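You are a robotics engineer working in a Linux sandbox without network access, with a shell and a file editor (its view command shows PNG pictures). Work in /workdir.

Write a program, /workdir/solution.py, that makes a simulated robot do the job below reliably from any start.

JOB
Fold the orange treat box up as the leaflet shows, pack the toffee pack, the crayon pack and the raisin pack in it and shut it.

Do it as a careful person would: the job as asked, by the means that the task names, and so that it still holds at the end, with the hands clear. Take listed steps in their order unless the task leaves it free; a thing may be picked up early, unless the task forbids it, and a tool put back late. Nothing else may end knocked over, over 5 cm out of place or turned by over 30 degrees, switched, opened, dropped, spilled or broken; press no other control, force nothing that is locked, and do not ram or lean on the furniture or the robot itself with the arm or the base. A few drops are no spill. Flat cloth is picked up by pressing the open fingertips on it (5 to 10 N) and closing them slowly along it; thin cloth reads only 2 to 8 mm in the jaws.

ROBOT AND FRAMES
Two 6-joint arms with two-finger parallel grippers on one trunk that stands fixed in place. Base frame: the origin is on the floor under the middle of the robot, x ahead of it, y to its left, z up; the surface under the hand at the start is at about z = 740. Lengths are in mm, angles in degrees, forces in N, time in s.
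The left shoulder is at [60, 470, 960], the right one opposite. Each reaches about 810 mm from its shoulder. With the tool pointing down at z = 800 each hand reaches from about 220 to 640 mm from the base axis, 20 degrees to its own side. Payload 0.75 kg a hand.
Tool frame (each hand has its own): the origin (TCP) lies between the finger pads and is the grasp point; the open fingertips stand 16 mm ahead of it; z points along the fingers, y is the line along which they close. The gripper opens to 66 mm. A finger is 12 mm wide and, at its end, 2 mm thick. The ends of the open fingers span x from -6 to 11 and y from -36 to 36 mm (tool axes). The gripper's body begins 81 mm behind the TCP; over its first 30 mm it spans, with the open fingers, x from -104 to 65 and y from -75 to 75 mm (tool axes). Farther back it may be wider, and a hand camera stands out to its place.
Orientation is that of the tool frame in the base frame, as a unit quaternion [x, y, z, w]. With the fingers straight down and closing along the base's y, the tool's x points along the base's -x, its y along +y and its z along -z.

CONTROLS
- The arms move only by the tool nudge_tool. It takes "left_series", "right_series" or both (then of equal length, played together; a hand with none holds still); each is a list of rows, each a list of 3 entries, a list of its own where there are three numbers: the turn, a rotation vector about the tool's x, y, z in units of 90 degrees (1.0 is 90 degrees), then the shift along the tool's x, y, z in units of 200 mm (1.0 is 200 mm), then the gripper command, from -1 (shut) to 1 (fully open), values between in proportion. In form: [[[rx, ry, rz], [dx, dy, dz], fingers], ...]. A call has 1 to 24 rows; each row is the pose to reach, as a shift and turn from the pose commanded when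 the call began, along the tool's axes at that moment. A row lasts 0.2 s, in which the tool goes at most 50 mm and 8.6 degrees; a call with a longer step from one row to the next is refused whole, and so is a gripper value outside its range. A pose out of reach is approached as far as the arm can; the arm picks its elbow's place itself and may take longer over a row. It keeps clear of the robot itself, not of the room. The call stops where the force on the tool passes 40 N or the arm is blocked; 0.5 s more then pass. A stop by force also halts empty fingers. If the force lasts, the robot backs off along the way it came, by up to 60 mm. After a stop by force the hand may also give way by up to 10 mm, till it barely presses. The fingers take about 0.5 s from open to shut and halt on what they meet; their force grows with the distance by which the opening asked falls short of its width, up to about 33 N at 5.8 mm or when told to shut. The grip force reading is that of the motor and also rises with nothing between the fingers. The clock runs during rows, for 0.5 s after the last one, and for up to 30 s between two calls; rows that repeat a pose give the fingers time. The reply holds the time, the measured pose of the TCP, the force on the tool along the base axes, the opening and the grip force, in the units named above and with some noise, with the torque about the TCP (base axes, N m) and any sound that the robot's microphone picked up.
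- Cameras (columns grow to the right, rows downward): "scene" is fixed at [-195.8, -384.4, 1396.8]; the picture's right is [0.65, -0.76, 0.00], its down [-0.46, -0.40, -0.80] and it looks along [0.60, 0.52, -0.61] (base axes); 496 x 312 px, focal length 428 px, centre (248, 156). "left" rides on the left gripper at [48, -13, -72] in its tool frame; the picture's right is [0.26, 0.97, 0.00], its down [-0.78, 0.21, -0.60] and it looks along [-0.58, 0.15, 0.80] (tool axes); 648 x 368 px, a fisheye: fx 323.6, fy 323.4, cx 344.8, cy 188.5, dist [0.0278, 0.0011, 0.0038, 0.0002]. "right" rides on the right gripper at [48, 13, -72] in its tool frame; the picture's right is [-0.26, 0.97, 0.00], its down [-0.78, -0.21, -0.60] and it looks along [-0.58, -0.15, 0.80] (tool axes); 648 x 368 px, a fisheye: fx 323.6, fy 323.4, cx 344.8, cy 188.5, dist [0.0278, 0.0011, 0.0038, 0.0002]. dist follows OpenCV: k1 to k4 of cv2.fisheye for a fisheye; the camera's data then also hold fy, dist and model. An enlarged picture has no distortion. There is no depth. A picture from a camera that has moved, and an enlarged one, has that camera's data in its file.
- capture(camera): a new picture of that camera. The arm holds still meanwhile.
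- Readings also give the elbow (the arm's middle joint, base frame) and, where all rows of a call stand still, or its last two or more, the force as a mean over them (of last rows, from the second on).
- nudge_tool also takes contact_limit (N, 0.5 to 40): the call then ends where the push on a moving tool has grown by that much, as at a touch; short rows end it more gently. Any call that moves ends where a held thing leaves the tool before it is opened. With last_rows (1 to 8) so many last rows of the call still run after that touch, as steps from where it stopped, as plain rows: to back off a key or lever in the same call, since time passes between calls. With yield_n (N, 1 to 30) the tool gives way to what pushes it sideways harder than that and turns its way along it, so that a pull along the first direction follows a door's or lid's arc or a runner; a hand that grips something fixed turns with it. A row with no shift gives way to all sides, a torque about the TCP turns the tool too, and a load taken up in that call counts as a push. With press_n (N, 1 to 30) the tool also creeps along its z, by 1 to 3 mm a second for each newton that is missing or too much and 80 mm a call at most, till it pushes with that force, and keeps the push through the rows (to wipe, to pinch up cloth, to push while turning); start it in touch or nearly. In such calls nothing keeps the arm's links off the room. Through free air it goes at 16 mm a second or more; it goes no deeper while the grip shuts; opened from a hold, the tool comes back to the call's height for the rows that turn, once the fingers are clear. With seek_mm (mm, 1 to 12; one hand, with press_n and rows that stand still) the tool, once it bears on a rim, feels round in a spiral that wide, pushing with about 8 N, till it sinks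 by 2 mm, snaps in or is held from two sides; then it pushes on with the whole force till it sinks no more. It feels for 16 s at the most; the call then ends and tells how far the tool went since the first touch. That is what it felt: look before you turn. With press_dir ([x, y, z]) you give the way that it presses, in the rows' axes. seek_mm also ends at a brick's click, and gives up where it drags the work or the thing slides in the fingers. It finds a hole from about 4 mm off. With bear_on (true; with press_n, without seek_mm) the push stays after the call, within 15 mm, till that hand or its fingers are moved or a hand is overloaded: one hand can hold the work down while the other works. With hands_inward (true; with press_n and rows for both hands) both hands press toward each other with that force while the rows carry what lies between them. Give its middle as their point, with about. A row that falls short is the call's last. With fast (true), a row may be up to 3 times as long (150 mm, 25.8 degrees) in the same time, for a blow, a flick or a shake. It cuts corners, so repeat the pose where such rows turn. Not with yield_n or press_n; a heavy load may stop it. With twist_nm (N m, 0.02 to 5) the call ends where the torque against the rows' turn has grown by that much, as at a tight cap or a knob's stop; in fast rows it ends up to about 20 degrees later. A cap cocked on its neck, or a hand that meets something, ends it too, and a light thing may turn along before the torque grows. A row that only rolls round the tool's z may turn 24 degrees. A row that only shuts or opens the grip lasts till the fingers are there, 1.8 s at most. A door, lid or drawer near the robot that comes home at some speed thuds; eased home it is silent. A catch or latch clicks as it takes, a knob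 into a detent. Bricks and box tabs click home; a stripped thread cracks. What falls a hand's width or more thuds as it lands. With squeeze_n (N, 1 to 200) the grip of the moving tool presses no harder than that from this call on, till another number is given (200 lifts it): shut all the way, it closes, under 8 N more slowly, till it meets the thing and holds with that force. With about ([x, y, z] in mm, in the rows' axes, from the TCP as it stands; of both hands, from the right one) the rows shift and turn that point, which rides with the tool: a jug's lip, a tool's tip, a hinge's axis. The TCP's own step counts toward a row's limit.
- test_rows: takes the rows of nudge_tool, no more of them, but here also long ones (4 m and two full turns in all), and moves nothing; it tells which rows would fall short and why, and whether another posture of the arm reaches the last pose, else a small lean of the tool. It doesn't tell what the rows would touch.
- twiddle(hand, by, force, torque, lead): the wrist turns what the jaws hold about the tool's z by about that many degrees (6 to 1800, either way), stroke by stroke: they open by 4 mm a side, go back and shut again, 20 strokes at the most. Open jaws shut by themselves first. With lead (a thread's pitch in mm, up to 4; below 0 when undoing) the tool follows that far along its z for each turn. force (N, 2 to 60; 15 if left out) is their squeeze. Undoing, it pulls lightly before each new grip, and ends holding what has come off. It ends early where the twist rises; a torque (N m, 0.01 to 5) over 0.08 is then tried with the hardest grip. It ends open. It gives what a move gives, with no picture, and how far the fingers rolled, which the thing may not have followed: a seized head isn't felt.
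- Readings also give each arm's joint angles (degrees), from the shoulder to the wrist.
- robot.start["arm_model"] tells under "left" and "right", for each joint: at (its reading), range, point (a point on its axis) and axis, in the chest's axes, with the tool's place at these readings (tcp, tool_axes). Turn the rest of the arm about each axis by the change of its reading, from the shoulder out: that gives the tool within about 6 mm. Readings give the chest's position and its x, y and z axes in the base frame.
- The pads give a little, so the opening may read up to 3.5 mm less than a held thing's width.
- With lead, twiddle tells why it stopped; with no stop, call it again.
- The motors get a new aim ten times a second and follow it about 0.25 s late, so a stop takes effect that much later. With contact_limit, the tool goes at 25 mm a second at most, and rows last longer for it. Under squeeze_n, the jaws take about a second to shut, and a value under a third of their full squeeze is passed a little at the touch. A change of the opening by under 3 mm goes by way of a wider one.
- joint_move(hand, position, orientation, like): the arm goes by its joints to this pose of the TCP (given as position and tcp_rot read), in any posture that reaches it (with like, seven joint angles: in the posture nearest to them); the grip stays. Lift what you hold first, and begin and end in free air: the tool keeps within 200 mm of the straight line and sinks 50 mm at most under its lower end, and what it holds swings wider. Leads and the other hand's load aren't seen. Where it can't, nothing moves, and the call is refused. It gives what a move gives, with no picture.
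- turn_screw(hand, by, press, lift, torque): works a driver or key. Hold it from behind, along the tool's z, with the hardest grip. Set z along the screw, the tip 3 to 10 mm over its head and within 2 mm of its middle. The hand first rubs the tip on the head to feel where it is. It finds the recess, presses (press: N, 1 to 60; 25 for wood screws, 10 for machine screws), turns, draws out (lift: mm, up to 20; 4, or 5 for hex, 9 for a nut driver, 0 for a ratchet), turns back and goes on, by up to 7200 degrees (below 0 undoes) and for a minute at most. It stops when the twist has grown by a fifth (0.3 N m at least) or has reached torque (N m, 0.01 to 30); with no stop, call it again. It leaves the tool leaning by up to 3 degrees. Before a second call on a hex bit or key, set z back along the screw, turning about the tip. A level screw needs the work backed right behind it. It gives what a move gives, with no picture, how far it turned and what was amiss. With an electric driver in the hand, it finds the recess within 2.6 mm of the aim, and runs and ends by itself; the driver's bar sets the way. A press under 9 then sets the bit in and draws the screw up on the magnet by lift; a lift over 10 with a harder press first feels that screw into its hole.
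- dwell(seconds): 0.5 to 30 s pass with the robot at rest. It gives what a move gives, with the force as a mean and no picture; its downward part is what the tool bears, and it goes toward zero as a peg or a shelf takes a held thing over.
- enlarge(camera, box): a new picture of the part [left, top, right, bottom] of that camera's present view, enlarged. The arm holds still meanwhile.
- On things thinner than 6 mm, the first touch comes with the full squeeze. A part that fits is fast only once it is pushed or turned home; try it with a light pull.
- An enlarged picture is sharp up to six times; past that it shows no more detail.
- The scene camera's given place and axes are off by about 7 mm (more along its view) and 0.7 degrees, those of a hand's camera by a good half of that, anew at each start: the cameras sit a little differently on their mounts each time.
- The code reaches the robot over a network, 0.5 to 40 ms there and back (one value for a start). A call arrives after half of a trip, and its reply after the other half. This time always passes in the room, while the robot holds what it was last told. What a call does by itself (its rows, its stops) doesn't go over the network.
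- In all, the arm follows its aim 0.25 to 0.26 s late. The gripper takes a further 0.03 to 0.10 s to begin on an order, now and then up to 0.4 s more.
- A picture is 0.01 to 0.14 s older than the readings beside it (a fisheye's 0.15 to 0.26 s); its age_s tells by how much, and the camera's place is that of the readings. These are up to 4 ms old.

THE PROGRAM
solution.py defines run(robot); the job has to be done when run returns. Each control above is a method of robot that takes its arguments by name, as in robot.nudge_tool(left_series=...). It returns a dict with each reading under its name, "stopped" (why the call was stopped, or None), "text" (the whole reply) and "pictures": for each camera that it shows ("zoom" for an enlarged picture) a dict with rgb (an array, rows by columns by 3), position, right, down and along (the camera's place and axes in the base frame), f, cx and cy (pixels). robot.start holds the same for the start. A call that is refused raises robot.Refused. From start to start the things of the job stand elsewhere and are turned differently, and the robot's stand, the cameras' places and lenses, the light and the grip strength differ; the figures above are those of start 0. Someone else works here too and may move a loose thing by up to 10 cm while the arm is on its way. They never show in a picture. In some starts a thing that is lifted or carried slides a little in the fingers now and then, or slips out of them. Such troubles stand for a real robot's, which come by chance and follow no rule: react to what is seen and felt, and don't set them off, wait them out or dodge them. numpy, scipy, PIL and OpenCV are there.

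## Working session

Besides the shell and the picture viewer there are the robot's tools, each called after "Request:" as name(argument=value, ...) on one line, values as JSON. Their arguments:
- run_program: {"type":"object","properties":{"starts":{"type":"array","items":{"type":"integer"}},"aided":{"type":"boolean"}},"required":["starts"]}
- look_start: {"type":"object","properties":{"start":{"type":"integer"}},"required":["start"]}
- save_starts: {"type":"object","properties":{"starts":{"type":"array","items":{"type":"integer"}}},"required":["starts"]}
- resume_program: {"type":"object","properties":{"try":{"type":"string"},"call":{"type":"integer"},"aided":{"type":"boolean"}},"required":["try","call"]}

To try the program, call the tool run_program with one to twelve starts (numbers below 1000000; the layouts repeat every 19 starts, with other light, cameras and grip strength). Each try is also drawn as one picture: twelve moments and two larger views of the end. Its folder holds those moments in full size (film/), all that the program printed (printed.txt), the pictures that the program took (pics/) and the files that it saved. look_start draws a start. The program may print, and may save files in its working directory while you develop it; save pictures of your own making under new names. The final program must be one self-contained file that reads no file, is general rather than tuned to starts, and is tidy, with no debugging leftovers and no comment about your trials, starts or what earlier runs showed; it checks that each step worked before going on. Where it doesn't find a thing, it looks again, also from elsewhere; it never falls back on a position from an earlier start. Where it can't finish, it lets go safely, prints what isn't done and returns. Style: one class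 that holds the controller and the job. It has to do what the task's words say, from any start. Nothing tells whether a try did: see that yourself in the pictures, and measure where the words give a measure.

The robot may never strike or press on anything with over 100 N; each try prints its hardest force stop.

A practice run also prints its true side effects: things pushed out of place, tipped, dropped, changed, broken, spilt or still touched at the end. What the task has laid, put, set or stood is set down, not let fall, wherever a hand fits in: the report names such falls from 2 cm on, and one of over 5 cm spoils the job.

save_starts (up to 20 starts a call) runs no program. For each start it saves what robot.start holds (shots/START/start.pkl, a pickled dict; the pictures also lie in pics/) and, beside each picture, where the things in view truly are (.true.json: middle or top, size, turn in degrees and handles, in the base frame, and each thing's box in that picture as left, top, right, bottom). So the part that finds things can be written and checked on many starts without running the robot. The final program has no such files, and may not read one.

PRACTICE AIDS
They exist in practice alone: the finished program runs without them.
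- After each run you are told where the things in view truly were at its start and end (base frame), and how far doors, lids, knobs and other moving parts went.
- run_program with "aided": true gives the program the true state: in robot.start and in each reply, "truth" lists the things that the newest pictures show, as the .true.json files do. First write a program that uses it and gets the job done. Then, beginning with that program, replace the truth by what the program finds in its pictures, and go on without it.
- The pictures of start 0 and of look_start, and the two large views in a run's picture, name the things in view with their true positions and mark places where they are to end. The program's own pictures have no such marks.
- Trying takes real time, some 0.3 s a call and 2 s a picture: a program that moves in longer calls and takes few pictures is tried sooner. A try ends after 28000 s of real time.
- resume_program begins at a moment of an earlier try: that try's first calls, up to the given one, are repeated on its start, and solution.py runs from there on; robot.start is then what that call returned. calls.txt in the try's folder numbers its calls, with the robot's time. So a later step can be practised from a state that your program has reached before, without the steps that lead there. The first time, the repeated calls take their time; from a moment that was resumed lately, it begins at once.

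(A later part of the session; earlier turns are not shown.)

```bash
cd /workdir && sed -n 330,622p dev.py
```

```text
    def S(ya,z,w=0,tilt=0):
        lean=np.interp(tilt,(10,18),(30,0)); A=turn((1,0,0),-sg*tilt)@attitude(0,lean,0); return (np.array([0,sg*ya,z+5.2*np.sin(np.radians(lean))])+A[:,1]*np.sign(A[1,1])*sg*w/2,A,w)
    G(S(72,72,46,10),S(62,60,46,10),S(58,50,46,10),step=6,hold=1); rep(c,'over',h)
    G(S(58,36,42,10),step=6,hold=1); rep(c,'roll',h)
    if leave: leave(); rep(c,'left alone',h)
    G(S(59,26,36),step=6,hold=1); rep(c,'roll',h)
    G(S(60,11,30),step=6,hold=1); rep(c,'roll',h)
    G((S(75,11,10)[0],None,0),step=20,hold=5); rep(c,'squeezed',h)
    c.options=dict(squeeze_n=20); c.arms[h].push=-15*UP*(not MOCK(c)); G((S(75,5,10)[0],None,0),step=3,hold=3); rep(c,'down',h); c.arms[h].push=0*UP
    G((S(75,14,10)[0],None,0),step=10); c.options=dict(squeeze_n=200); G((S(75,14,10)[0],None,30),step=20,hold=2); rep(c,'let go',h)
    G((S(75,90,10)[0],),step=15); c.mark(mk+'rolled')
def wingpose(sg,th,lam,up=1,psi=-6,l=62,u0=27,tilt=0,back=84):
    p=np.radians(psi); t=np.radians(th); L=np.radians(lam); b=np.radians(back)
    h=np.array([-np.sin(p),0,np.cos(p)]); n=np.array([-np.cos(p),0,-np.sin(p)]); Y=np.array([0,sg,0.])
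    u=Y*np.cos(t)+n*np.sin(t); d=-(h*np.cos(L)+u*np.sin(L)); x=up*(h*np.sin(L)-u*np.cos(L))
    A=np.c_[x,np.cross(d,x),d]
    return np.array([51.5+49*np.cos(b),sg*72,1.5+49*np.sin(b)])+l*h+u0*u, turn(u,sg*tilt)@A
def tuckpose(sg,th,lam,up=-1,psi=-6,y=52,u0=22,back=84):
    p=np.radians(psi); t=np.radians(th); L=np.radians(lam); b=np.radians(back)
    h=np.array([-np.sin(p),0,np.cos(p)]); n=np.array([-np.cos(p),0,-np.sin(p)]); Y=np.array([0,sg,0.])
    u=h*np.cos(t)+n*np.sin(t); d=-(Y*np.cos(L)+u*np.sin(L)); x=up*(Y*np.sin(L)-u*np.cos(L))
    return np.array([51.5+49*np.cos(b),0,1.5+49*np.sin(b)])+100*h+y*Y+u0*u, np.c_[x,np.cross(d,x),d]
def holdwall(c,sg,push=8,x=0):
    h=HANDS[sg<0]; G=lambda *r,**k:c.go(**k,**{h:list(r)}); A=attitude(0,30,0)
    c.travel(h,(x-20,sg*85,110),A,28); G(((x-8,sg*80,70),),step=20,exact=True); G(((x,sg*80,28),),step=10)
    c.options=dict(squeeze_n=20); G(((x,sg*80,28),None,0),hold=3); c.arms[h].push=-push*UP*(not MOCK(c)); G(((x,sg*80,28),None,0)); rep(c,'holding',h)
def letwall(c,sg):
    h=HANDS[sg<0]; G=lambda *r,**k:c.go(**k,**{h:list(r)})
    c.arms[h].push=0*UP; p=c.to_box(c.pose(h)[0]); G((p,None,0)); c.options=dict(squeeze_n=200); G((p,None,26),step=20,hold=2); G((p+[-15,0,45],),(p+[-20,sg*50,90],),step=15)
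def pack(c,name,y,tilt):
    h='right'; G=lambda *r,**k:c.go(**k,**{h:list(r)}); t=c.robot.T[name]; p=c.to_box(t['centre']); p[2]=9; w=t['size'][0]
    A=c.axes.T@attitude(t['yaw']+90,28,t['yaw']+90)
    c.travel(h,(-20,-215,110),attitude(0,28,0),60); c.travel(h,(p[0],min(p[1],-215),100),A,60); G((p+[0,0,45],),(p+[0,0,25],),step=20,exact=True); G((p,),step=6,hold=1)
    c.options=dict(squeeze_n=15); G((p,None,0),hold=3); rep(c,'gripped',h)
    G((p+[0,0,30],),((p[0],min(p[1],-215),90),),step=15); A=attitude(0,28,0); G(((-20,-200,105),A),((-15,y/2,105),A),step=20); A=turn((1,0,0),tilt)@A
    q=np.array([4,y,12+w/2*abs(np.sin(np.radians(tilt)))]); G((q-A[:,2]*55+[12,0,0],A),step=15,exact=True); G((q,),step=6,hold=1); rep(c,'set',h)
    c.options=dict(squeeze_n=200); G((q,None,w+5),step=20,hold=2); G((q-A[:,2]*55+[12,0,0],),((-20,y/3,105),attitude(0,28,0)),step=15); rep(c,'off',h)
    t=c.robot.T[name]; print(name,c.to_box(t['centre']),t['yaw'],t['tilt'])
def tuck(c,top=100):
    h='left'; G=lambda *r,**k:c.go(**k,**{h:list(r)}); T=lambda a:tuckpose(1,a,np.interp(a,(0,60),(30,18)))
    p,A=T(0); c.travel(h,p-A[:,2]*60+[0,0,20],A,30); G((p-A[:,2]*45,),step=20,exact=True); G((p,),step=8,hold=1)
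    G((p,None,0),hold=3); rep(c,'gripped',h)
    G(*[T(a) for a in range(5,top+1,5)],step=14,hold=3); rep(c,'rolled',h)
    G(*[T(a) for a in range(top-10,49,-10)],step=14); p,A=T(50); G((p,A,26),step=30,hold=2); G((p-A[:,2]*50,),step=15); rep(c,'off',h)
def wing(c,sg,top=110,keep=False):
    h=HANDS[sg<0]; G=lambda *r,**k:c.go(**k,**{h:list(r)}); T=lambda a:wingpose(sg,a,np.interp(a,(0,35,70,100),(15,15,30,45)),-1)
    p,A=T(0); c.travel(h,p-A[:,2]*70+[0,sg*10,10],A,30); G((p-A[:,2]*45,),step=20,exact=True); G((p,),step=8,hold=1)
    G((p,None,0),hold=3); rep(c,'gripped',h)
    G(*[T(a) for a in range(5,top+1,5)],step=14,hold=3); rep(c,'rolled',h)
    if keep: return G(*[T(a) for a in range(top-5,94,-5)],step=14)
    G(*[T(a) for a in range(top-10,54,-10)],step=14); p,A=T(55); G((p,A,26),step=30,hold=2); G((p-A[:,2]*50+[0,sg*10,0],),step=15); rep(c,'off',h)
def holdfront(c,sg,push=8):
    h=HANDS[sg<0]; G=lambda *r,**k:c.go(**k,**{h:list(r)}); A=attitude(sg*90,42,-sg*90); p=np.array([-55,sg*22,34])
    c.travel(h,p+[0,sg*50,75],A,30); G((p+[0,sg*20,35],),step=20,exact=True); G((p,),step=10)
    c.options=dict(squeeze_n=200); G((p,None,0),hold=3); c.arms[h].push=-push*UP*(not MOCK(c)); G((p,None,0)); rep(c,'holding',h)
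def letfront(c,sg):
    h=HANDS[sg<0]; G=lambda *r,**k:c.go(**k,**{h:list(r)})
    c.arms[h].push=0*UP; p=c.to_box(c.pose(h)[0]); G((p,None,0)); G((p,None,26),step=20,hold=2); G((p+[0,sg*20,40],),(p+[0,sg*90,80],),step=15)

def lidframe(phi,back=84):
    p=np.radians(phi); b=np.radians(back)
    return np.array([51.5+49*np.cos(b),0,1.5+49*np.sin(b)]),np.array([-np.sin(p),0,np.cos(p)]),np.array([-np.cos(p),0,-np.sin(p)])
def wingtip(sg,th,phi,off=0,l=66,u0=30):
    H,h,n=lidframe(phi); t=np.radians(th); Y=np.array([0,sg,0.]); o=Y*np.sin(t)-n*np.cos(t)
    return H+72*Y+l*h+u0*(Y*np.cos(t)+n*np.sin(t))+o*(3+5*abs(o[0])+off)
def both(c,t): c.say(t+' F%s%s'%(np.round(c.reply['left_wrist_force']).astype(int),np.round(c.reply['right_wrist_force']).astype(int)))
def swing(c):
    S={'left':1,'right':-1}
    for h,sg in S.items(): c.travel(h,wingtip(sg,60,-6,50)+[0,0,20],attitude(0,45,-sg*90),0)
    def GO(L,**k): c.go(**{h:[(wingtip(sg,*a),) for a in L] for h,sg in S.items()},**k)
    def push(f,phi,d=0):
        H,hh,n=lidframe(phi)
        for h,sg in S.items(): c.arms[h].push=c.axes@(np.array([0,-sg*f,0])+d*(n-hh*.7))*(not MOCK(c))
    GO([(60,-6,12)],step=15,exact=True)
    push(1,0); GO([(60,-6,0)],step=5); push(2.5,0); GO([(75,-6)],step=5); push(4,0); GO([(95,-6)],step=5,hold=1); both(c,'in')
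    c.insist(HANDS); both(c,'insisted')
    for lo,hi in ((0,10),(15,25),(30,40),(45,55)):
        push(4,hi,1.5); GO([(95,p) for p in range(lo,hi+1,5)],step=5,hold=1); both(c,'phi %d'%hi); c.insist(HANDS,1); both(c,'  ins')
    for h in S: c.arms[h].push=0*UP; c.arms[h].extra=np.zeros(6)
    GO([(90,55,15)],step=10); GO([(90,50,50)],step=15,hold=1); both(c,'off')
def clear(o,A): return 1.5+5.5*abs(o@A[:,0])+2*abs(o@A[:,1])
def wt(sg,th,A,phi=-6,l=58,u0=30,off=0):
    H,h,n=lidframe(phi); t=np.radians(th); Y=np.array([0,sg,0.]); o=Y*np.sin(t)-n*np.cos(t)
    return H+72*Y+l*h+u0*(Y*np.cos(t)+n*np.sin(t))+o*(clear(o,A)+off)
def wingpush(c,sg,top=175):
    h=HANDS[sg<0]; G=lambda *r,**k:c.go(**k,**{h:list(r)})
    def T(a,off=0):
        s=np.clip((a-40)/130,0,1); A=attitude(sg*(10+10*s),62,-sg*(100-26*s)); return wt(sg,a,A,off=off),A
    p,A=T(0,16); c.travel(h,p+[0,sg*50,25],A,0); G((p,),step=20,exact=True)
    for lo,hi in ((0,40),(50,90),(100,140),(150,top)):
        G(*[T(a) for a in list(range(lo,hi,10))+[hi]],step=8,hold=1); rep(c,'wing %d'%hi,h)
    c.insist([h],2); rep(c,'insisted',h); c.arms[h].extra=np.zeros(6)
    G(*[T(a) for a in range(160,69,-15)],step=12); G((T(70)[0]+[0,sg*60,30],),step=20); rep(c,'off',h)
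def lidtip(phi,A,y,l=82,off=0):
    H,h,n=lidframe(phi); return H+[0,y,0]+l*h-n*(clear(n,A)+off)
def tucktip(phi,th,A,y,u0=22,off=0):
    H,h,n=lidframe(phi); t=np.radians(th); o=h*np.sin(t)-n*np.cos(t)
    return H+[0,y,0]+100*h+u0*(h*np.cos(t)+n*np.sin(t))+o*(clear(o,A)+off)

def swing2(c,sg,end=56):
    h,o=HANDS[sg<0],HANDS[sg>0]; B=attitude(0,50,sg*90)
    c.travel(o,wt(-sg,60,B,off=12)+[0,-sg*50,25],B,0); c.go(step=15,exact=True,**{o:[(wt(-sg,60,B,off=12),)]})
    c.options=dict(squeeze_n=14); c.arms[h].push=-4*UP*(not MOCK(c))
    def GO(L,**k): c.go(**{h:[wingpose(sg,95,np.interp(p,(-6,56),(42,10)),-1,psi=p) for t,p in L],o:[(wt(-sg,t,B,p,l=62,u0=28),) for t,p in L]},**k)
    GO([(t,-6) for t in (60,75,90,100)],step=8,hold=1); both(c,'in'); c.insist([o],1); both(c,'insisted')
    for lo,hi in ((0,10),(15,25),(30,40),(44,end)):
        GO([(100,p) for p in list(range(lo,hi,4))+[hi]],step=8,hold=1); both(c,'phi %d'%hi)
    c.arms[o].extra=np.zeros(6); c.arms[h].push=0*UP; c.mark('down')
    p=wt(-sg,100,B,end,l=62,u0=28); A=attitude(0,35,sg*90); L=lambda **k:(lidtip(end,A,-sg*35,**k),A)
    c.go(step=15,exact=True,**{o:[(p+[0,-sg*25,8],),(p+[0,-sg*30,60],),L(off=20)]}); c.go(step=5,hold=1,**{o:[L(off=-1)]}); both(c,'on lid')
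    p,A=wingpose(sg,92,10,-1,psi=end); c.options=dict(squeeze_n=200); c.go(step=20,hold=2,**{h:[(p,A,12)]}); both(c,'open')
    c.go(step=10,hold=1,**{h:[(p+[-40,0,3],),(p+[-42,sg*45,6],),(p+[-40,sg*60,50],attitude(0,52,0),0)]}); both(c,'off')
def shut(c):
    A=attitude(0,35,-90); B=attitude(0,52,8); L=lambda p,**k:(lidtip(p,A,35,**k),A); R=lambda p,t,**k:(tucktip(p,t,B,-15,**k),B)
    c.go(step=20,exact=True,right=[(R(56,25,off=25)[0]+[-10,-70,0],B,0),R(56,25,off=15,u0=28)])
    for lo,hi in ((30,60),(70,90),(100,112)):
        c.go(step=8,hold=1,right=[R(56,t,u0=27) for t in list(range(lo,hi,10))+[hi]]); both(c,'tuck %d'%hi)
    c.insist(['right'],2); both(c,'insisted'); c.mark('tucked')
    for lo,hi in ((58,61),(64,70),(73,79)):
        c.go(step=8,hold=1,left=[L(p) for p in range(lo,hi+1,3)],right=[R(p,112,u0=np.interp(p,(56,64,79),(27,24,8))) for p in range(lo,hi+1,3)]); both(c,'phi %d'%hi)
    c.arms['right'].extra=np.zeros(6); c.go(step=12,hold=1,right=[((-75,-15,75),),((-75,-70,110),)]); both(c,'away')
    c.go(step=8,hold=1,left=[L(p) for p in range(82,94,3)]); both(c,'home'); c.press('left',10); both(c,'pressed'); c.mark('home')
    c.go(step=10,hold=3,left=[L(90,off=8),L(90,off=60)]); both(c,'off'); c.take_reply(c.robot.dwell(seconds=10)); both(c,'later')
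FACE=-90
def ridge(phi,th,sa=30,sb=24,y=0,gap=0):
    face=FACE
    H,h,n=lidframe(phi,87); t=np.radians(th); u=h*np.cos(t)+n*np.sin(t); o=h*np.sin(t)-n*np.cos(t)
    a=H+(100-sa)*h-1.5*n; b=H+100*h+sb*u+1.5*o; d=unit(a-b); a=a+d*gap; b=b-d*gap
    return (a+b)/2+[0,y,0],turn((0,1,0),np.degrees(np.arctan2(-d[2],d[0])))@attitude(face),np.linalg.norm(a-b)
def shut2(c,h='left',phi0=45,top=110):
    G=lambda *r,**k:c.go(**k,**{h:list(r)})
    p,A,w=ridge(phi0,40,gap=3); c.travel(h,p+[0,0,50],A,w); G((p+[0,0,15],),step=20,exact=True)
    G(ridge(phi0+3,45),step=5,hold=1); rep(c,'on',h)
    for f,t in ((55,60),(56,80),(57,95),(58,top)):
        G(ridge(f,t),step=5,hold=1); rep(c,'fold %d %d'%(f,t),h)
    c.mark('tucked')
    for f in (64,70,76):
        G(ridge(f,top-(f-58)/3),step=5,hold=1); rep(c,'down %d'%f,h)
    A=turn((0,1,0),-38)@attitude(FACE); d=A[:,1]*np.sign(A[0,1])
    def P(f,off=0):
        H,hh,n=lidframe(f,87); return (H+72*hh-(1.5+off)*n-d*30,A,60)
    G(P(76),step=6,hold=1); rep(c,'opened',h)
    G(P(84),P(92),step=5,hold=1); rep(c,'home',h); G(P(92,-5),step=5,hold=3); rep(c,'pressed',h); c.mark('home')
    G(P(90,5),P(90,70),step=10,hold=3); rep(c,'off',h); c.take_reply(c.robot.dwell(seconds=10)); rep(c,'later',h)
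def backstop(c,lean=2,force=10):
    h='left'; G=lambda *r,**k:c.go(**k,**{h:list(r)}); A=attitude(0,lean,180); x=53+7+50*np.tan(np.radians(13-lean))
    c.travel(h,(x+15,100,90),A,60); G(((x+15,0,75),),step=20); G(((x+12,0,60),),((x+10,0,12),),step=20,exact=True); G(((x,0,9),),step=4,hold=1); G(((x,0,1),),step=3,hold=1); c.press(h,force); rep(c,'backstop',h)
def shut3(c,phi0=55,th0=44,u0=26):
    h='right'; G=lambda *r,**k:c.go(**k,**{h:list(r)})
    def T(f,t,off=0):
        A=attitude(90,np.interp(f+t,(100,165),(36,50)),0); H,hh,n=lidframe(f,89); a=np.radians(t); o=hh*np.sin(a)-n*np.cos(a)
        return H+100*hh+u0*(hh*np.cos(a)+n*np.sin(a))+o*(2.5+off),A,0,o
    p,A,_,o=T(phi0,th0,25); c.travel(h,p+[-10,-60,15],A,0); G(T(phi0,th0,12)[:3],step=15,exact=True)
    G(T(phi0,th0+5)[:3],step=4,hold=1); both(c,'on')
    for f,t in ((54,55),(55,68),(55,80),(56,94),(58,108),(63,110),(69,108),(76,104)):
        p,A,w,o=T(f,t); c.arms[h].push=-c.axes@o*(0.003*(t-35)/(u0/1000))*1.0*(not MOCK(c))
        G((p,A,w),step=4,hold=1); both(c,'%d %d'%(f,t))
    c.mark('entered'); c.arms[h].push=0*UP; c.arms[h].extra=np.zeros(6)
    G(T(75,104,6)[:3],(T(75,104,14)[0]+[0,0,30],attitude(90,35,0)),step=6,hold=2); both(c,'let go')
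    p=c.to_box(c.pose('left')[0]); c.go(step=15,left=[(p+[4,0,6],),(p+[10,0,70],),(p+[0,150,110],)]); both(c,'left off')
    A=attitude(90,15,0); P=lambda f,off=0:(lidtip(f,A,0,l=88,off=off),A)
    G((P(70,15)[0]+[-25,0,0],),P(72,12),step=12,exact=True); G(P(78),P(86),P(93),step=4,hold=1); both(c,'home'); c.press(h,10); both(c,'pressed'); c.mark('home')
    G(P(90,8),P(90,70),step=10,hold=3); both(c,'off'); c.take_reply(c.robot.dwell(seconds=10)); both(c,'later')
def tk(f,t,A,y=0,off=0,u0=24,back=88):
    H,hh,n=lidframe(f,back); a=np.radians(t); o=hh*np.sin(a)-n*np.cos(a)
    return H+[0,y,0]+100*hh+u0*(hh*np.cos(a)+n*np.sin(a))+o*(clear(o,A)+off),A,0
def swing3(c,end=56):
    sg=1; h,o='left','right'; B=attitude(0,50,90)
    c.travel(o,wt(-1,60,B,off=12)+[0,-50,25],B,0); c.go(step=15,exact=True,right=[(wt(-1,60,B,off=12),)])
    c.options=dict(squeeze_n=14); c.arms[h].push=-4*UP*(not MOCK(c))
    def GO(L,**k): c.go(left=[wingpose(1,95,np.interp(p,(-6,56),(42,10)),-1,psi=p) for t,p in L],right=[(wt(-1,t,B,p,l=62,u0=28),) for t,p in L],**k)
    c.arms[o].push=c.axes@[0,1.5,0]*(not MOCK(c))
    GO([(t,-6) for t in (60,75,90,100)],step=8,hold=1); both(c,'in'); c.insist([o],1); both(c,'insisted')
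    for lo,hi in ((0,25),(30,end)):
        GO([(100,p) for p in list(range(lo,hi,4))+[hi]],step=8,hold=1); both(c,'phi %d'%hi)
    c.arms[o].extra=np.zeros(6); c.arms[h].push=0*UP; c.arms[o].push=0*UP; c.mark('down')
    p=wt(-1,100,B,end,l=62,u0=28); A=attitude(90,42,90)
    c.go(step=15,exact=True,right=[(p+[0,-25,8],),(p+[0,-35,70],),tk(end,15,A,-25,15)]); c.go(step=5,hold=1,right=[tk(end,22,A,-25)]); both(c,'on tuck')
    p,W=wingpose(1,92,10,-1,psi=end); c.options=dict(squeeze_n=200); c.go(step=20,hold=2,left=[(p,W,12)]); both(c,'open')
    c.go(step=10,hold=1,left=[(p+[-40,0,3],),(p+[-42,45,6],),(p+[-30,100,60],attitude(0,30,0))],right=[tk(end,t,A,-25) for t in (25,30,35,40,45)]); both(c,'off')
    c.go(step=10,hold=1,left=[((40,180,140),attitude(0,5,0),60)],right=[tk(end,45,attitude(90,18,45),-25),tk(end,45,attitude(90,36,0),-25)]); both(c,'turned')
def shut4(c,y=-15):
    h='right'; G=lambda *r,**k:c.go(**k,**{h:list(r)})
    T=lambda f,t,off=0:tk(f,t,attitude(90,np.interp(f+t,(100,165),(36,50)),0),y,off,back=90)
    for f,t in ((55,55),(55,68),(55,80),(56,94),(58,108),(63,110),(69,108),(77,106)):
        a=np.radians(f+t); c.arms[h].push=-c.axes@[np.cos(a),0,np.sin(a)]*(0.003*(t-35)/.024)*(not MOCK(c))
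        G(T(f,t),step=4,hold=1); both(c,'%d %d'%(f,t))
    c.mark('entered'); c.arms[h].push=0*UP
    G(T(75,104,6),(T(75,104,14)[0]+[0,0,30],attitude(90,35,0)),step=6,hold=2); both(c,'let go')
    p=c.to_box(c.pose('left')[0]); c.go(step=15,left=[(p+[4,0,6],),(p+[10,0,70],),(p+[0,150,110],)]); both(c,'left off')
    A=attitude(90,30,30); P=lambda f,off=0:(lidtip(f,A,0,l=85,off=off),A)
    G((P(70,15)[0]+[-25,0,0],),P(72,12),step=12,exact=True); G(P(78),P(86),P(93),step=4,hold=1); both(c,'home'); c.press(h,10); both(c,'pressed'); c.mark('home')
    G(P(90,8),P(90,70),step=10,hold=3); both(c,'off'); c.take_reply(c.robot.dwell(seconds=10)); both(c,'later')
def wing2(c,sg,top=148,dwell=4):
    h=HANDS[sg<0]; G=lambda *r,**k:c.go(**k,**{h:list(r)}); T=lambda a:wingpose(sg,a,np.interp(a,(0,50,110,150),(15,15,28,25)),-1,l=62,u0=29)
    p,A=T(0); c.travel(h,p-A[:,2]*70+[0,sg*10,10],A,30); G((p-A[:,2]*45,),step=20,exact=True); G((p,),step=8,hold=1)
    G((p,None,0),hold=3); rep(c,'gripped',h)
    G(*[T(a) for a in range(5,121,5)],step=14,hold=1); rep(c,'rolled',h)
    G(*[T(a) for a in list(range(125,top,5))+[top]],step=14,hold=2); both(c,'rolled'); c.take_reply(c.robot.dwell(seconds=dwell))
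    G(*[T(a) for a in range(top-10,99,-10)],step=14); p,A=T(96); G((p,A,26),step=30,hold=2); G((p-A[:,2]*50+[0,sg*10,0],),step=15); rep(c,'off',h)
def slide(c,h,xy):
    p=c.to_box(c.pose(h,True)[0]); A=c.axes.T@c.pose(h,True)[1]; push=c.arms[h].push; c.arms[h].push=0*UP
    c.origin=np.array([*xy,TABLE]); c.axes=np.eye(3); c.go(step=8,hold=1,**{h:[(p,A)]}); c.arms[h].push=push; c.go(**{h:[(p,A)]}); rep(c,'slid',h)
def tuck2(c,leave,top=102):
    h='left'; G=lambda *r,**k:c.go(**k,**{h:list(r)}); T=lambda a:tuckpose(1,a,np.interp(a,(0,60,100),(30,18,14)),y=55)
    p,A=T(0); c.travel(h,p-A[:,2]*60+[0,0,20],A,30); G((p-A[:,2]*45,),step=20,exact=True); G((p,),step=8,hold=1)
    G((p,None,0),hold=3); rep(c,'gripped',h)
    G(*[T(a) for a in range(5,top+1,5)],step=14,hold=3); rep(c,'rolled',h)
    S=lambda f,t:tuckpose(1,t,np.interp(f,(-6,35,62),(14,5,-6)),y=55,psi=f,back=np.interp(f,(-6,20),(84,87)))
    G(S(-6,85),S(0,80),step=10); leave(); rep(c,'alone',h); c.mark('tuck'); c.arms[h].push=-3*UP*(not MOCK(c))
    for lo,hi in ((4,20),(24,40),(44,64)):
        G(*[S(f,np.interp(f,(0,62),(80,62))) for f in range(lo,hi+1,4)],step=8,hold=1); rep(c,'phi %d'%hi,h)
    c.arms[h].push=0*UP; G(*[S(f,56) for f in (58,52,46,42)],step=8,hold=1); rep(c,'back',h)
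    p,A=S(42,54); o=A[:,1]*np.sign(A[2,1]); G((p+o*6,A,16),(p+o*14,A,34),step=8,hold=2); rep(c,'open',h); G((p+o*14+[0,38,0],),(p+[0,60,80],),step=12); rep(c,'off',h)
def down(c,f0,t0,y=-15):
    h='right'; G=lambda *r,**k:c.go(**k,**{h:list(r)}); T=lambda f,t,off=0:tk(f,t,attitude(90,np.interp(f+t,(80,100),(24,36)),0),y,off,u0=22)
    p,A,_=T(f0,t0,14); c.travel(h,p+[0,-70,15],A,0); G((p,),step=15,exact=True)
    G(*[T(f,t0+4) for f in np.linspace(f0,55,6)],step=5,hold=1); both(c,'down')
def holdfront(c,sg,push=8):
    h=HANDS[sg<0]; G=lambda *r,**k:c.go(**k,**{h:list(r)}); A=turn((0,1,0),-8)@attitude(sg*90,42,-sg*90); p=np.array([-55,sg*22,34])
    c.travel(h,p+[-9,sg*50,75],A,30); G((p+[-4,sg*20,35],),step=20,exact=True); G((p,),step=10)
    c.options=dict(squeeze_n=200); G((p,None,0),hold=3); c.arms[h].push=-push*UP*(not MOCK(c)); G((p,None,0)); rep(c,'holding',h)
def letfront(c,sg):
    h=HANDS[sg<0]; G=lambda *r,**k:c.go(**k,**{h:list(r)})
    c.arms[h].push=0*UP; p=c.to_box(c.pose(h)[0]); G((p,None,0)); G((p,None,26),step=20,hold=2); G((p+[-5,sg*20,32],),(p+[-22,sg*100,70],),step=15)
def tuck3(c,leave,top=102,end=60):
    h='left'; G=lambda *r,**k:c.go(**k,**{h:list(r)}); T=lambda a:tuckpose(1,a,np.interp(a,(0,60,100),(26,14,8)),y=55)
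    p,A=T(0); c.travel(h,p-A[:,2]*60+[0,0,20],A,30); G((p-A[:,2]*45,),step=20,exact=True); G((p,),step=8,hold=1)
    G((p,None,0),hold=3); rep(c,'gripped',h)
    G(*[T(a) for a in range(5,top+1,5)],step=14,hold=3); rep(c,'rolled',h)
    S=lambda f,t:tuckpose(1,t,8,y=55,psi=f,back=84)
    G(S(-6,85),S(-4,72),step=10); leave(); rep(c,'alone',h); c.mark('tuck'); c.arms[h].push=-3*UP*(not MOCK(c))
    for lo,hi in ((0,20),(24,36),(40,52),(56,end)):
        G(*[S(f,np.interp(f,(0,end),(72,50))) for f in range(lo,hi+1,4)],step=8,hold=1); rep(c,'phi %d'%hi,h)
    c.mark('low')
    c.arms[h].push=0*UP; G(*[S(f,50) for f in (56,50,44)],step=8,hold=1); rep(c,'back',h)
    p,A=S(42,48); o=A[:,1]*np.sign(A[2,1]); G((p+o*5,A,14),(p+o*12,A,30),step=8,hold=2); rep(c,'open',h); G((p+o*12+[0,38,0],),(p+[0,60,80],),step=12); rep(c,'off',h)
def enter(c,f0=61,top=102,end=71):
    S=lambda f,t,lam:tuckpose(1,t,lam,y=55,psi=f,back=84)
    A=attitude(0,35,90); P=lambda f,off=0,l=45:(lidtip(f,A,-10,l=l,off=off),A,0)
    c.travel('right',P(f0,30)[0]+[0,-60,10],A,0); c.go(step=15,exact=True,right=[P(f0,12)])
    c.arms['left'].push=0*UP; c.go(step=4,hold=1,right=[P(f0,-1)],left=[S(f0,55,6)]); c.press('right',3); both(c,'steady')
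    for lo,hi in ((60,80),(85,top)):
        c.go(step=10,hold=1,left=[S(f0,t,np.interp(t,(55,90),(6,-9))) for t in list(range(lo,hi,5))+[hi]]); both(c,'tuck %d'%hi)
    for f in (66,end):
        c.go(step=4,hold=1,left=[S(f,top,-9)],right=[P(f,-4)]); both(c,'phi %d'%f)
    c.mark('entered'); c.shot(90,(-20,20,50))
    p,B=S(end,top-10,-9); c.go(step=8,hold=2,left=[(p,B,0),(p,B,7)]); both(c,'open')
    c.go(step=6,hold=1,left=[(p-B[:,2]*25,B,7),(p-B[:,2]*50+[0,0,20],B,7)]); both(c,'out')
    c.go(step=4,hold=1,right=[P(80,-3),P(90,-3)]); c.press('right',8); both(c,'home'); c.mark('home')
    c.go(step=10,hold=3,right=[P(90,8),P(90,70)]); both(c,'off'); c.take_reply(c.robot.dwell(seconds=15)); both(c,'later')
def shut5(c,top=114,y=-15):
    h='right'; G=lambda *r,**k:c.go(**k,**{h:list(r)})
    T=lambda f,t,off=0:tk(f,t,attitude(90,np.interp(f+t,(100,165),(36,50)),0),y,off,back=92)
    for f,t in ((55,58),(55,72),(56,86),(57,100),(58,top),(58,top),(64,top),(70,top-3),(75,top-8)):
        G(T(f,t),step=4,hold=1); both(c,'%d %d'%(f,t)); c.insist([h],1); rep(c,'   ins',h)
    c.mark('entered'); c.robot.capture(camera='right'); c.arms[h].extra*=.5; G(T(75,104),hold=1); c.arms[h].extra*=0
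    G(T(75,104,6),(T(75,104,14)[0]+[0,0,30],attitude(90,35,0)),step=6,hold=2); both(c,'let go')
    p=c.to_box(c.pose('left')[0]); c.go(step=15,left=[(p+[4,0,6],),(p+[10,0,70],),(p+[0,150,110],)]); both(c,'left off')
    A=attitude(90,30,30); P=lambda f,off=0:(lidtip(f,A,0,l=85,off=off),A)
    G((P(70,15)[0]+[-25,0,0],),P(72,12),step=12,exact=True); G(P(78),P(86),P(93),step=4,hold=1); both(c,'home'); c.press(h,10); both(c,'pressed'); c.mark('home')
    G(P(90,8),P(90,70),step=10,hold=3); both(c,'off'); c.take_reply(c.robot.dwell(seconds=20)); both(c,'later')
def vee(f,t,u0=27,y=-12,w=None,back=92,dx=0):
    lean=float(np.clip(np.interp(f+t,(100,160),(36,48))+(f-58)*.25*(f>58),30,52)); A=attitude(90,lean,0); d=heading(0)*np.cos(np.radians(lean))+UP*np.sin(np.radians(lean))
    H,hh,n=lidframe(f,back); a=np.radians(t); o=hh*np.sin(a)-n*np.cos(a)
    p=H+[dx,y,0]+100*hh+u0*(hh*np.cos(a)+n*np.sin(a))+o*1.5
    if w is None: w=((p-[dx,0,0]-H)@n+1.5)/(-d@n)
    return p+d*w/2,A,w
def shut6(c,top=104,dx=0):
    h='right'; G=lambda *r,**k:c.go(**k,**{h:list(r)})
    G(vee(55,55,24,w=10),vee(55,55,24,w=29),vee(55,55,24,w=48),step=8,hold=2); both(c,'opened')
    for f,t in ((55,70),(56,86),(57,top-5),(58,top)):
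        G(vee(f,t,w=48,dx=dx*(t>60)),step=4,hold=1); c.insist([h],1); rep(c,'%d %d'%(f,t),h)
    c.mark('folded'); G(vee(58,top,w=38,dx=dx),vee(58,top,dx=dx),step=2,hold=2); c.insist([h],1); rep(c,'closed',h); c.robot.capture(camera='right')
    for f in (64,70,75):
        G(vee(f,top,dx=dx),step=4,hold=1); c.insist([h],1); rep(c,'%d'%f,h)
    c.mark('down')
    for k in range(1,5):
        if MOCK(c) or (c.pose(h)[0]-c.pose(h,True)[0])[2]<6: break
        G(vee(75,top,dx=dx+2*k),step=4,hold=1); c.insist([h],1); rep(c,'more',h)
    c.mark('entered'); c.robot.capture(camera='right')
    A=attitude(90,48,0); d=A[:,1]*np.sign(A[2,1]); P=lambda f,w,off=0:(lidframe(f,92)[0]+[dx,-12,0]+88*lidframe(f,92)[1]-(1.5+off)*lidframe(f,92)[2]-d*w/2,A,w)
    c.arms[h].extra*=.4; G(P(76,36),step=3); c.arms[h].extra*=0; G(P(77,52),step=3,hold=2); both(c,'opened')
    G(P(84,52),P(92,52,-3),step=4,hold=2); both(c,'home'); G(P(92,52,-8),step=4,hold=2); both(c,'pressed'); c.mark('home')
    p=c.to_box(c.pose('left')[0]); c.go(step=15,left=[(p+[4,0,6],),(p+[10,0,70],),(p+[0,150,110],)]); both(c,'left off')
    G(P(90,52,6),P(90,52,70),step=10,hold=3); both(c,'off'); c.take_reply(c.robot.dwell(seconds=20)); both(c,'later')
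def home(c,dx=6):
    c.arms['right'].extra*=.5; c.go(step=3,right=[vee(75,100,w=29,dx=dx-2)]); c.arms['right'].extra*=0; c.go(step=3,hold=1,right=[vee(75,100,w=29,dx=dx-5)]); both(c,'eased')
    p=c.to_box(c.pose('left')[0]); A=attitude(0,8,-90); P=lambda f,off=0,l=52:(lidtip(f,A,38,l=l,off=off)+[dx,0,0],A,0)
    c.go(step=15,left=[(p+[5,0,6],),(p+[12,0,70],),(p+[-10,38,90],A,0)]); c.go(step=15,exact=True,left=[P(74,12)]); c.go(step=4,hold=1,left=[P(77,-1)]); both(c,'on')
    p,B,w=vee(75,100,w=29,dx=dx-5); c.go(step=8,right=[(p+[-10,0,10],),(p+[-50,-60,60],)]); both(c,'right off')
    c.go(step=4,hold=1,left=[P(84,-1),P(92,-2)]); both(c,'home'); c.press('left',12); c.take_reply(c.robot.dwell(seconds=5)); both(c,'pressed')
    c.go(step=10,hold=3,left=[P(90,6),P(90,70)]); both(c,'off'); c.take_reply(c.robot.dwell(seconds=30)); both(c,'later')
```

```bash
cd /workdir && for e in e23 e28 e29 e30 e40 e43 e48 e49; do echo "== $e"; cat ex/$e.py; done
```

```text
== e23
def run(robot):
    c=Dev(robot); c.cal5(); c.true_box(); h='left'
    tb=(lambda:None) if MOCK(c) else c.true_box
    drag(c,h,(362,120),0,force=15)
    pinch(c,h,(70,68),90,0,12,8,38); tb()
    pinch(c,h,(-70,68),90,0,12,8,38); tb()
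    c.go(step=30,left=[((60,100,110),fork(-1,1,0,45,up=-1)[1],16),((60,100,110),fork(-1,1,90,38,up=-1)[1]),((70,110,110),fork(1,1,0,45,up=-1)[1])])
    hold(c,'right',(0,-118),attitude(0,40,90),15,via=[((0,-150,150),)],w=0); tb(); c.mark('held')
    crank(c,1,dwell=10); tb(); c.mark('wall1')
    crank(c,-1,dwell=10); tb(); c.mark('walls')
    ear(c,-1,1,80,160); tb()
    ear(c,1,1,77,160); tb(); c.mark('lears')
    unhold(c,'right',60); c.go(step=30,right=[((0,-150,110),)])
    c.travel('left',(0,140,100),attitude(167,41,-104),0); hold(c,'left',(0,112),None,15,w=0); tb()
    ear(c,-1,-1,78,160); tb()
    ear(c,1,-1,72,160); tb(); c.mark('ears')
    earpress(c,-1); c.mark('pressed'); c.shot(110,(0,-40,30))
== e28
def run(robot):
    c=Dev(robot,state='/workdir/runs/049_start5/squeezed.pkl'); h='right'; sg=-1
    G=lambda *r,**k:c.go(**k,**{h:list(r)}); tb=(lambda:None) if MOCK(c) else c.true_box
    P=lambda z:(0,-80,z)
    c.options=dict(squeeze_n=20); c.arms[h].push=-15*UP*(not MOCK(c)); G((P(12),None,0),step=3,hold=3); rep(c,'down',h)
    c.options=dict(squeeze_n=200); G((P(18),None,0),step=3,hold=2); rep(c,'holding',h)
    unhold(c,'left',60); tb(); c.mark('right')
    def leave():
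        c.arms[h].push=0*UP; p=c.to_box(c.pose(h)[0]); G((p,None,0)); G((p,None,30),step=20,hold=2); G((p+[0,-3,40],),(p+[0,-60,90],),step=15)
    side(c,1,leave=leave); c.shot(110,(0,0,30))
== e29
def run(robot):
    c=Dev(robot,state='/workdir/runs/052_start5/up.pkl'); h='right'; sg=-1
    G=lambda *r,**k:c.go(**k,**{h:list(r)}); tb=(lambda:None) if MOCK(c) else c.true_box
    def leave():
        c.arms[h].push=0*UP; p=c.to_box(c.pose(h)[0]); G((p,None,0)); G((p,None,30),step=20,hold=2); G((p+[0,-3,40],),(p+[0,-60,90],),step=15)
    side2(c,1,leave=leave); c.go(step=30,left=[((0,200,150),)]); c.mark('tray'); c.shot(110,(0,0,50))
== e30
def run(robot):
    c=Dev(robot,state='/workdir/runs/053_start5/tray.pkl'); tb=(lambda:None) if MOCK(c) else c.true_box
    tb(); c.go(step=30,right=[((-30,-230,120),)])
    holdwall(c,1,0); p=c.to_box(c.pose('left')[0]); c.origin=np.array([360,30,TABLE]); c.axes=np.eye(3); c.go(step=8,hold=1,left=[((0,80,28),attitude(0,30,0))]); rep(c,'moved','left')
    letwall(c,1); c.go(step=30,left=[((0,230,130),)]); tb(); c.mark('moved')
    pack(c,'toffee pack',42,15); tb()
    pack(c,'raisin pack',-43,-15); tb()
    pack(c,'crayon pack',0,0); tb(); c.mark('packed'); c.shot(110,(0,0,50))
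    holdfront(c,-1); tb(); tuck(c); tb(); c.mark('tuck')
    wing(c,1,120); c.go(step=30,left=[((20,190,150),)]); tb(); c.mark('lwing')
    letfront(c,-1); holdfront(c,1); tb(); wing(c,-1,120); c.go(step=30,right=[((20,-190,150),)]); letfront(c,1); c.mark('wings'); c.shot(110,(0,0,50))
== e40
def run(robot):
    c=Dev(robot,state='/workdir/runs/054_start5/moved.pkl'); tb=(lambda:None) if MOCK(c) else c.true_box
    def where():
        for n in ('toffee','crayon','raisin'): print('  ',n,c.to_box(c.robot.T[n+' pack']['centre']),end='')
        print()
    pack(c,'crayon pack',0,0); tb()
    pack(c,'toffee pack',42,15); tb(); where()
    pack(c,'raisin pack',-42,-15); tb(); where(); c.mark('packed')
    holdfront(c,-1); tb(); tuck(c); tb()
    wing(c,1,120); c.go(step=30,left=[((20,190,150),)]); tb()
    letfront(c,-1); holdfront(c,1); tb(); wing(c,-1,110,True); letfront(c,1); tb(); where(); c.mark('grip')
    swing2(c,-1); tb(); c.mark('handed'); A=attitude(0,35,-90)
    c.go(step=8,hold=1,left=[(lidtip(p,A,35),A) for p in (60,66,72)],right=[((-60,-200,130),attitude(0,30,0))]); both(c,'pressed')
    p=c.to_box(c.pose('left')[0]); c.go(step=15,left=[(p+[0,0,8],),(p+[20,20,80],)]); tb(); both(c,'free'); c.mark('free')
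    backstop(c); tb(); c.mark('stop'); shut3(c,ang(c,'LID',50)+ang(c,'B',90)-90,ang(c,'TK',35)); c.shot(110,(0,0,50))
== e43
def run(robot):
    c=Dev(robot,state='/workdir/runs/065_start5/packed.pkl'); tb=(lambda:None) if MOCK(c) else c.true_box
    c.go(step=30,right=[((-20,-220,130),)])
    for n in ('toffee','crayon','raisin'): print('  ',n,c.to_box(c.robot.T[n+' pack']['centre']),end='')
    holdfront(c,1); slide(c,'left',(368,-25)); tb(); wing2(c,-1,150,4); c.go(step=30,right=[((-20,-170,150),)])
    slide(c,'left',(382,75)); letfront(c,1); c.go(step=30,left=[((-20,190,150),)]); tb()
    holdfront(c,-1); tb(); wing2(c,1,150,4); tb(); c.mark('wings')
    tuck3(c,lambda:letfront(c,-1)); tb(); c.mark('swung'); c.travel('left',(40,170,120),attitude(0,10,-90),60)
    down(c,ang(c,'LID',45)-2,ang(c,'TK',48)); tb(); c.mark('handed')
    backstop(c); tb(); c.mark('stop'); shut4(c); c.shot(110,(0,0,50))
== e48
def run(robot):
    c=Dev(robot,state='/workdir/runs/070_start5/stop.pkl'); tb=(lambda:None) if MOCK(c) else c.true_box
    shut6(c,106,6); c.shot(90,(0,0,50))
== e49
def run(robot):
    c=Dev(robot,state='/workdir/runs/076_start5/down.pkl'); tb=(lambda:None) if MOCK(c) else c.true_box
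    home(c); c.shot(90,(0,0,50))
```

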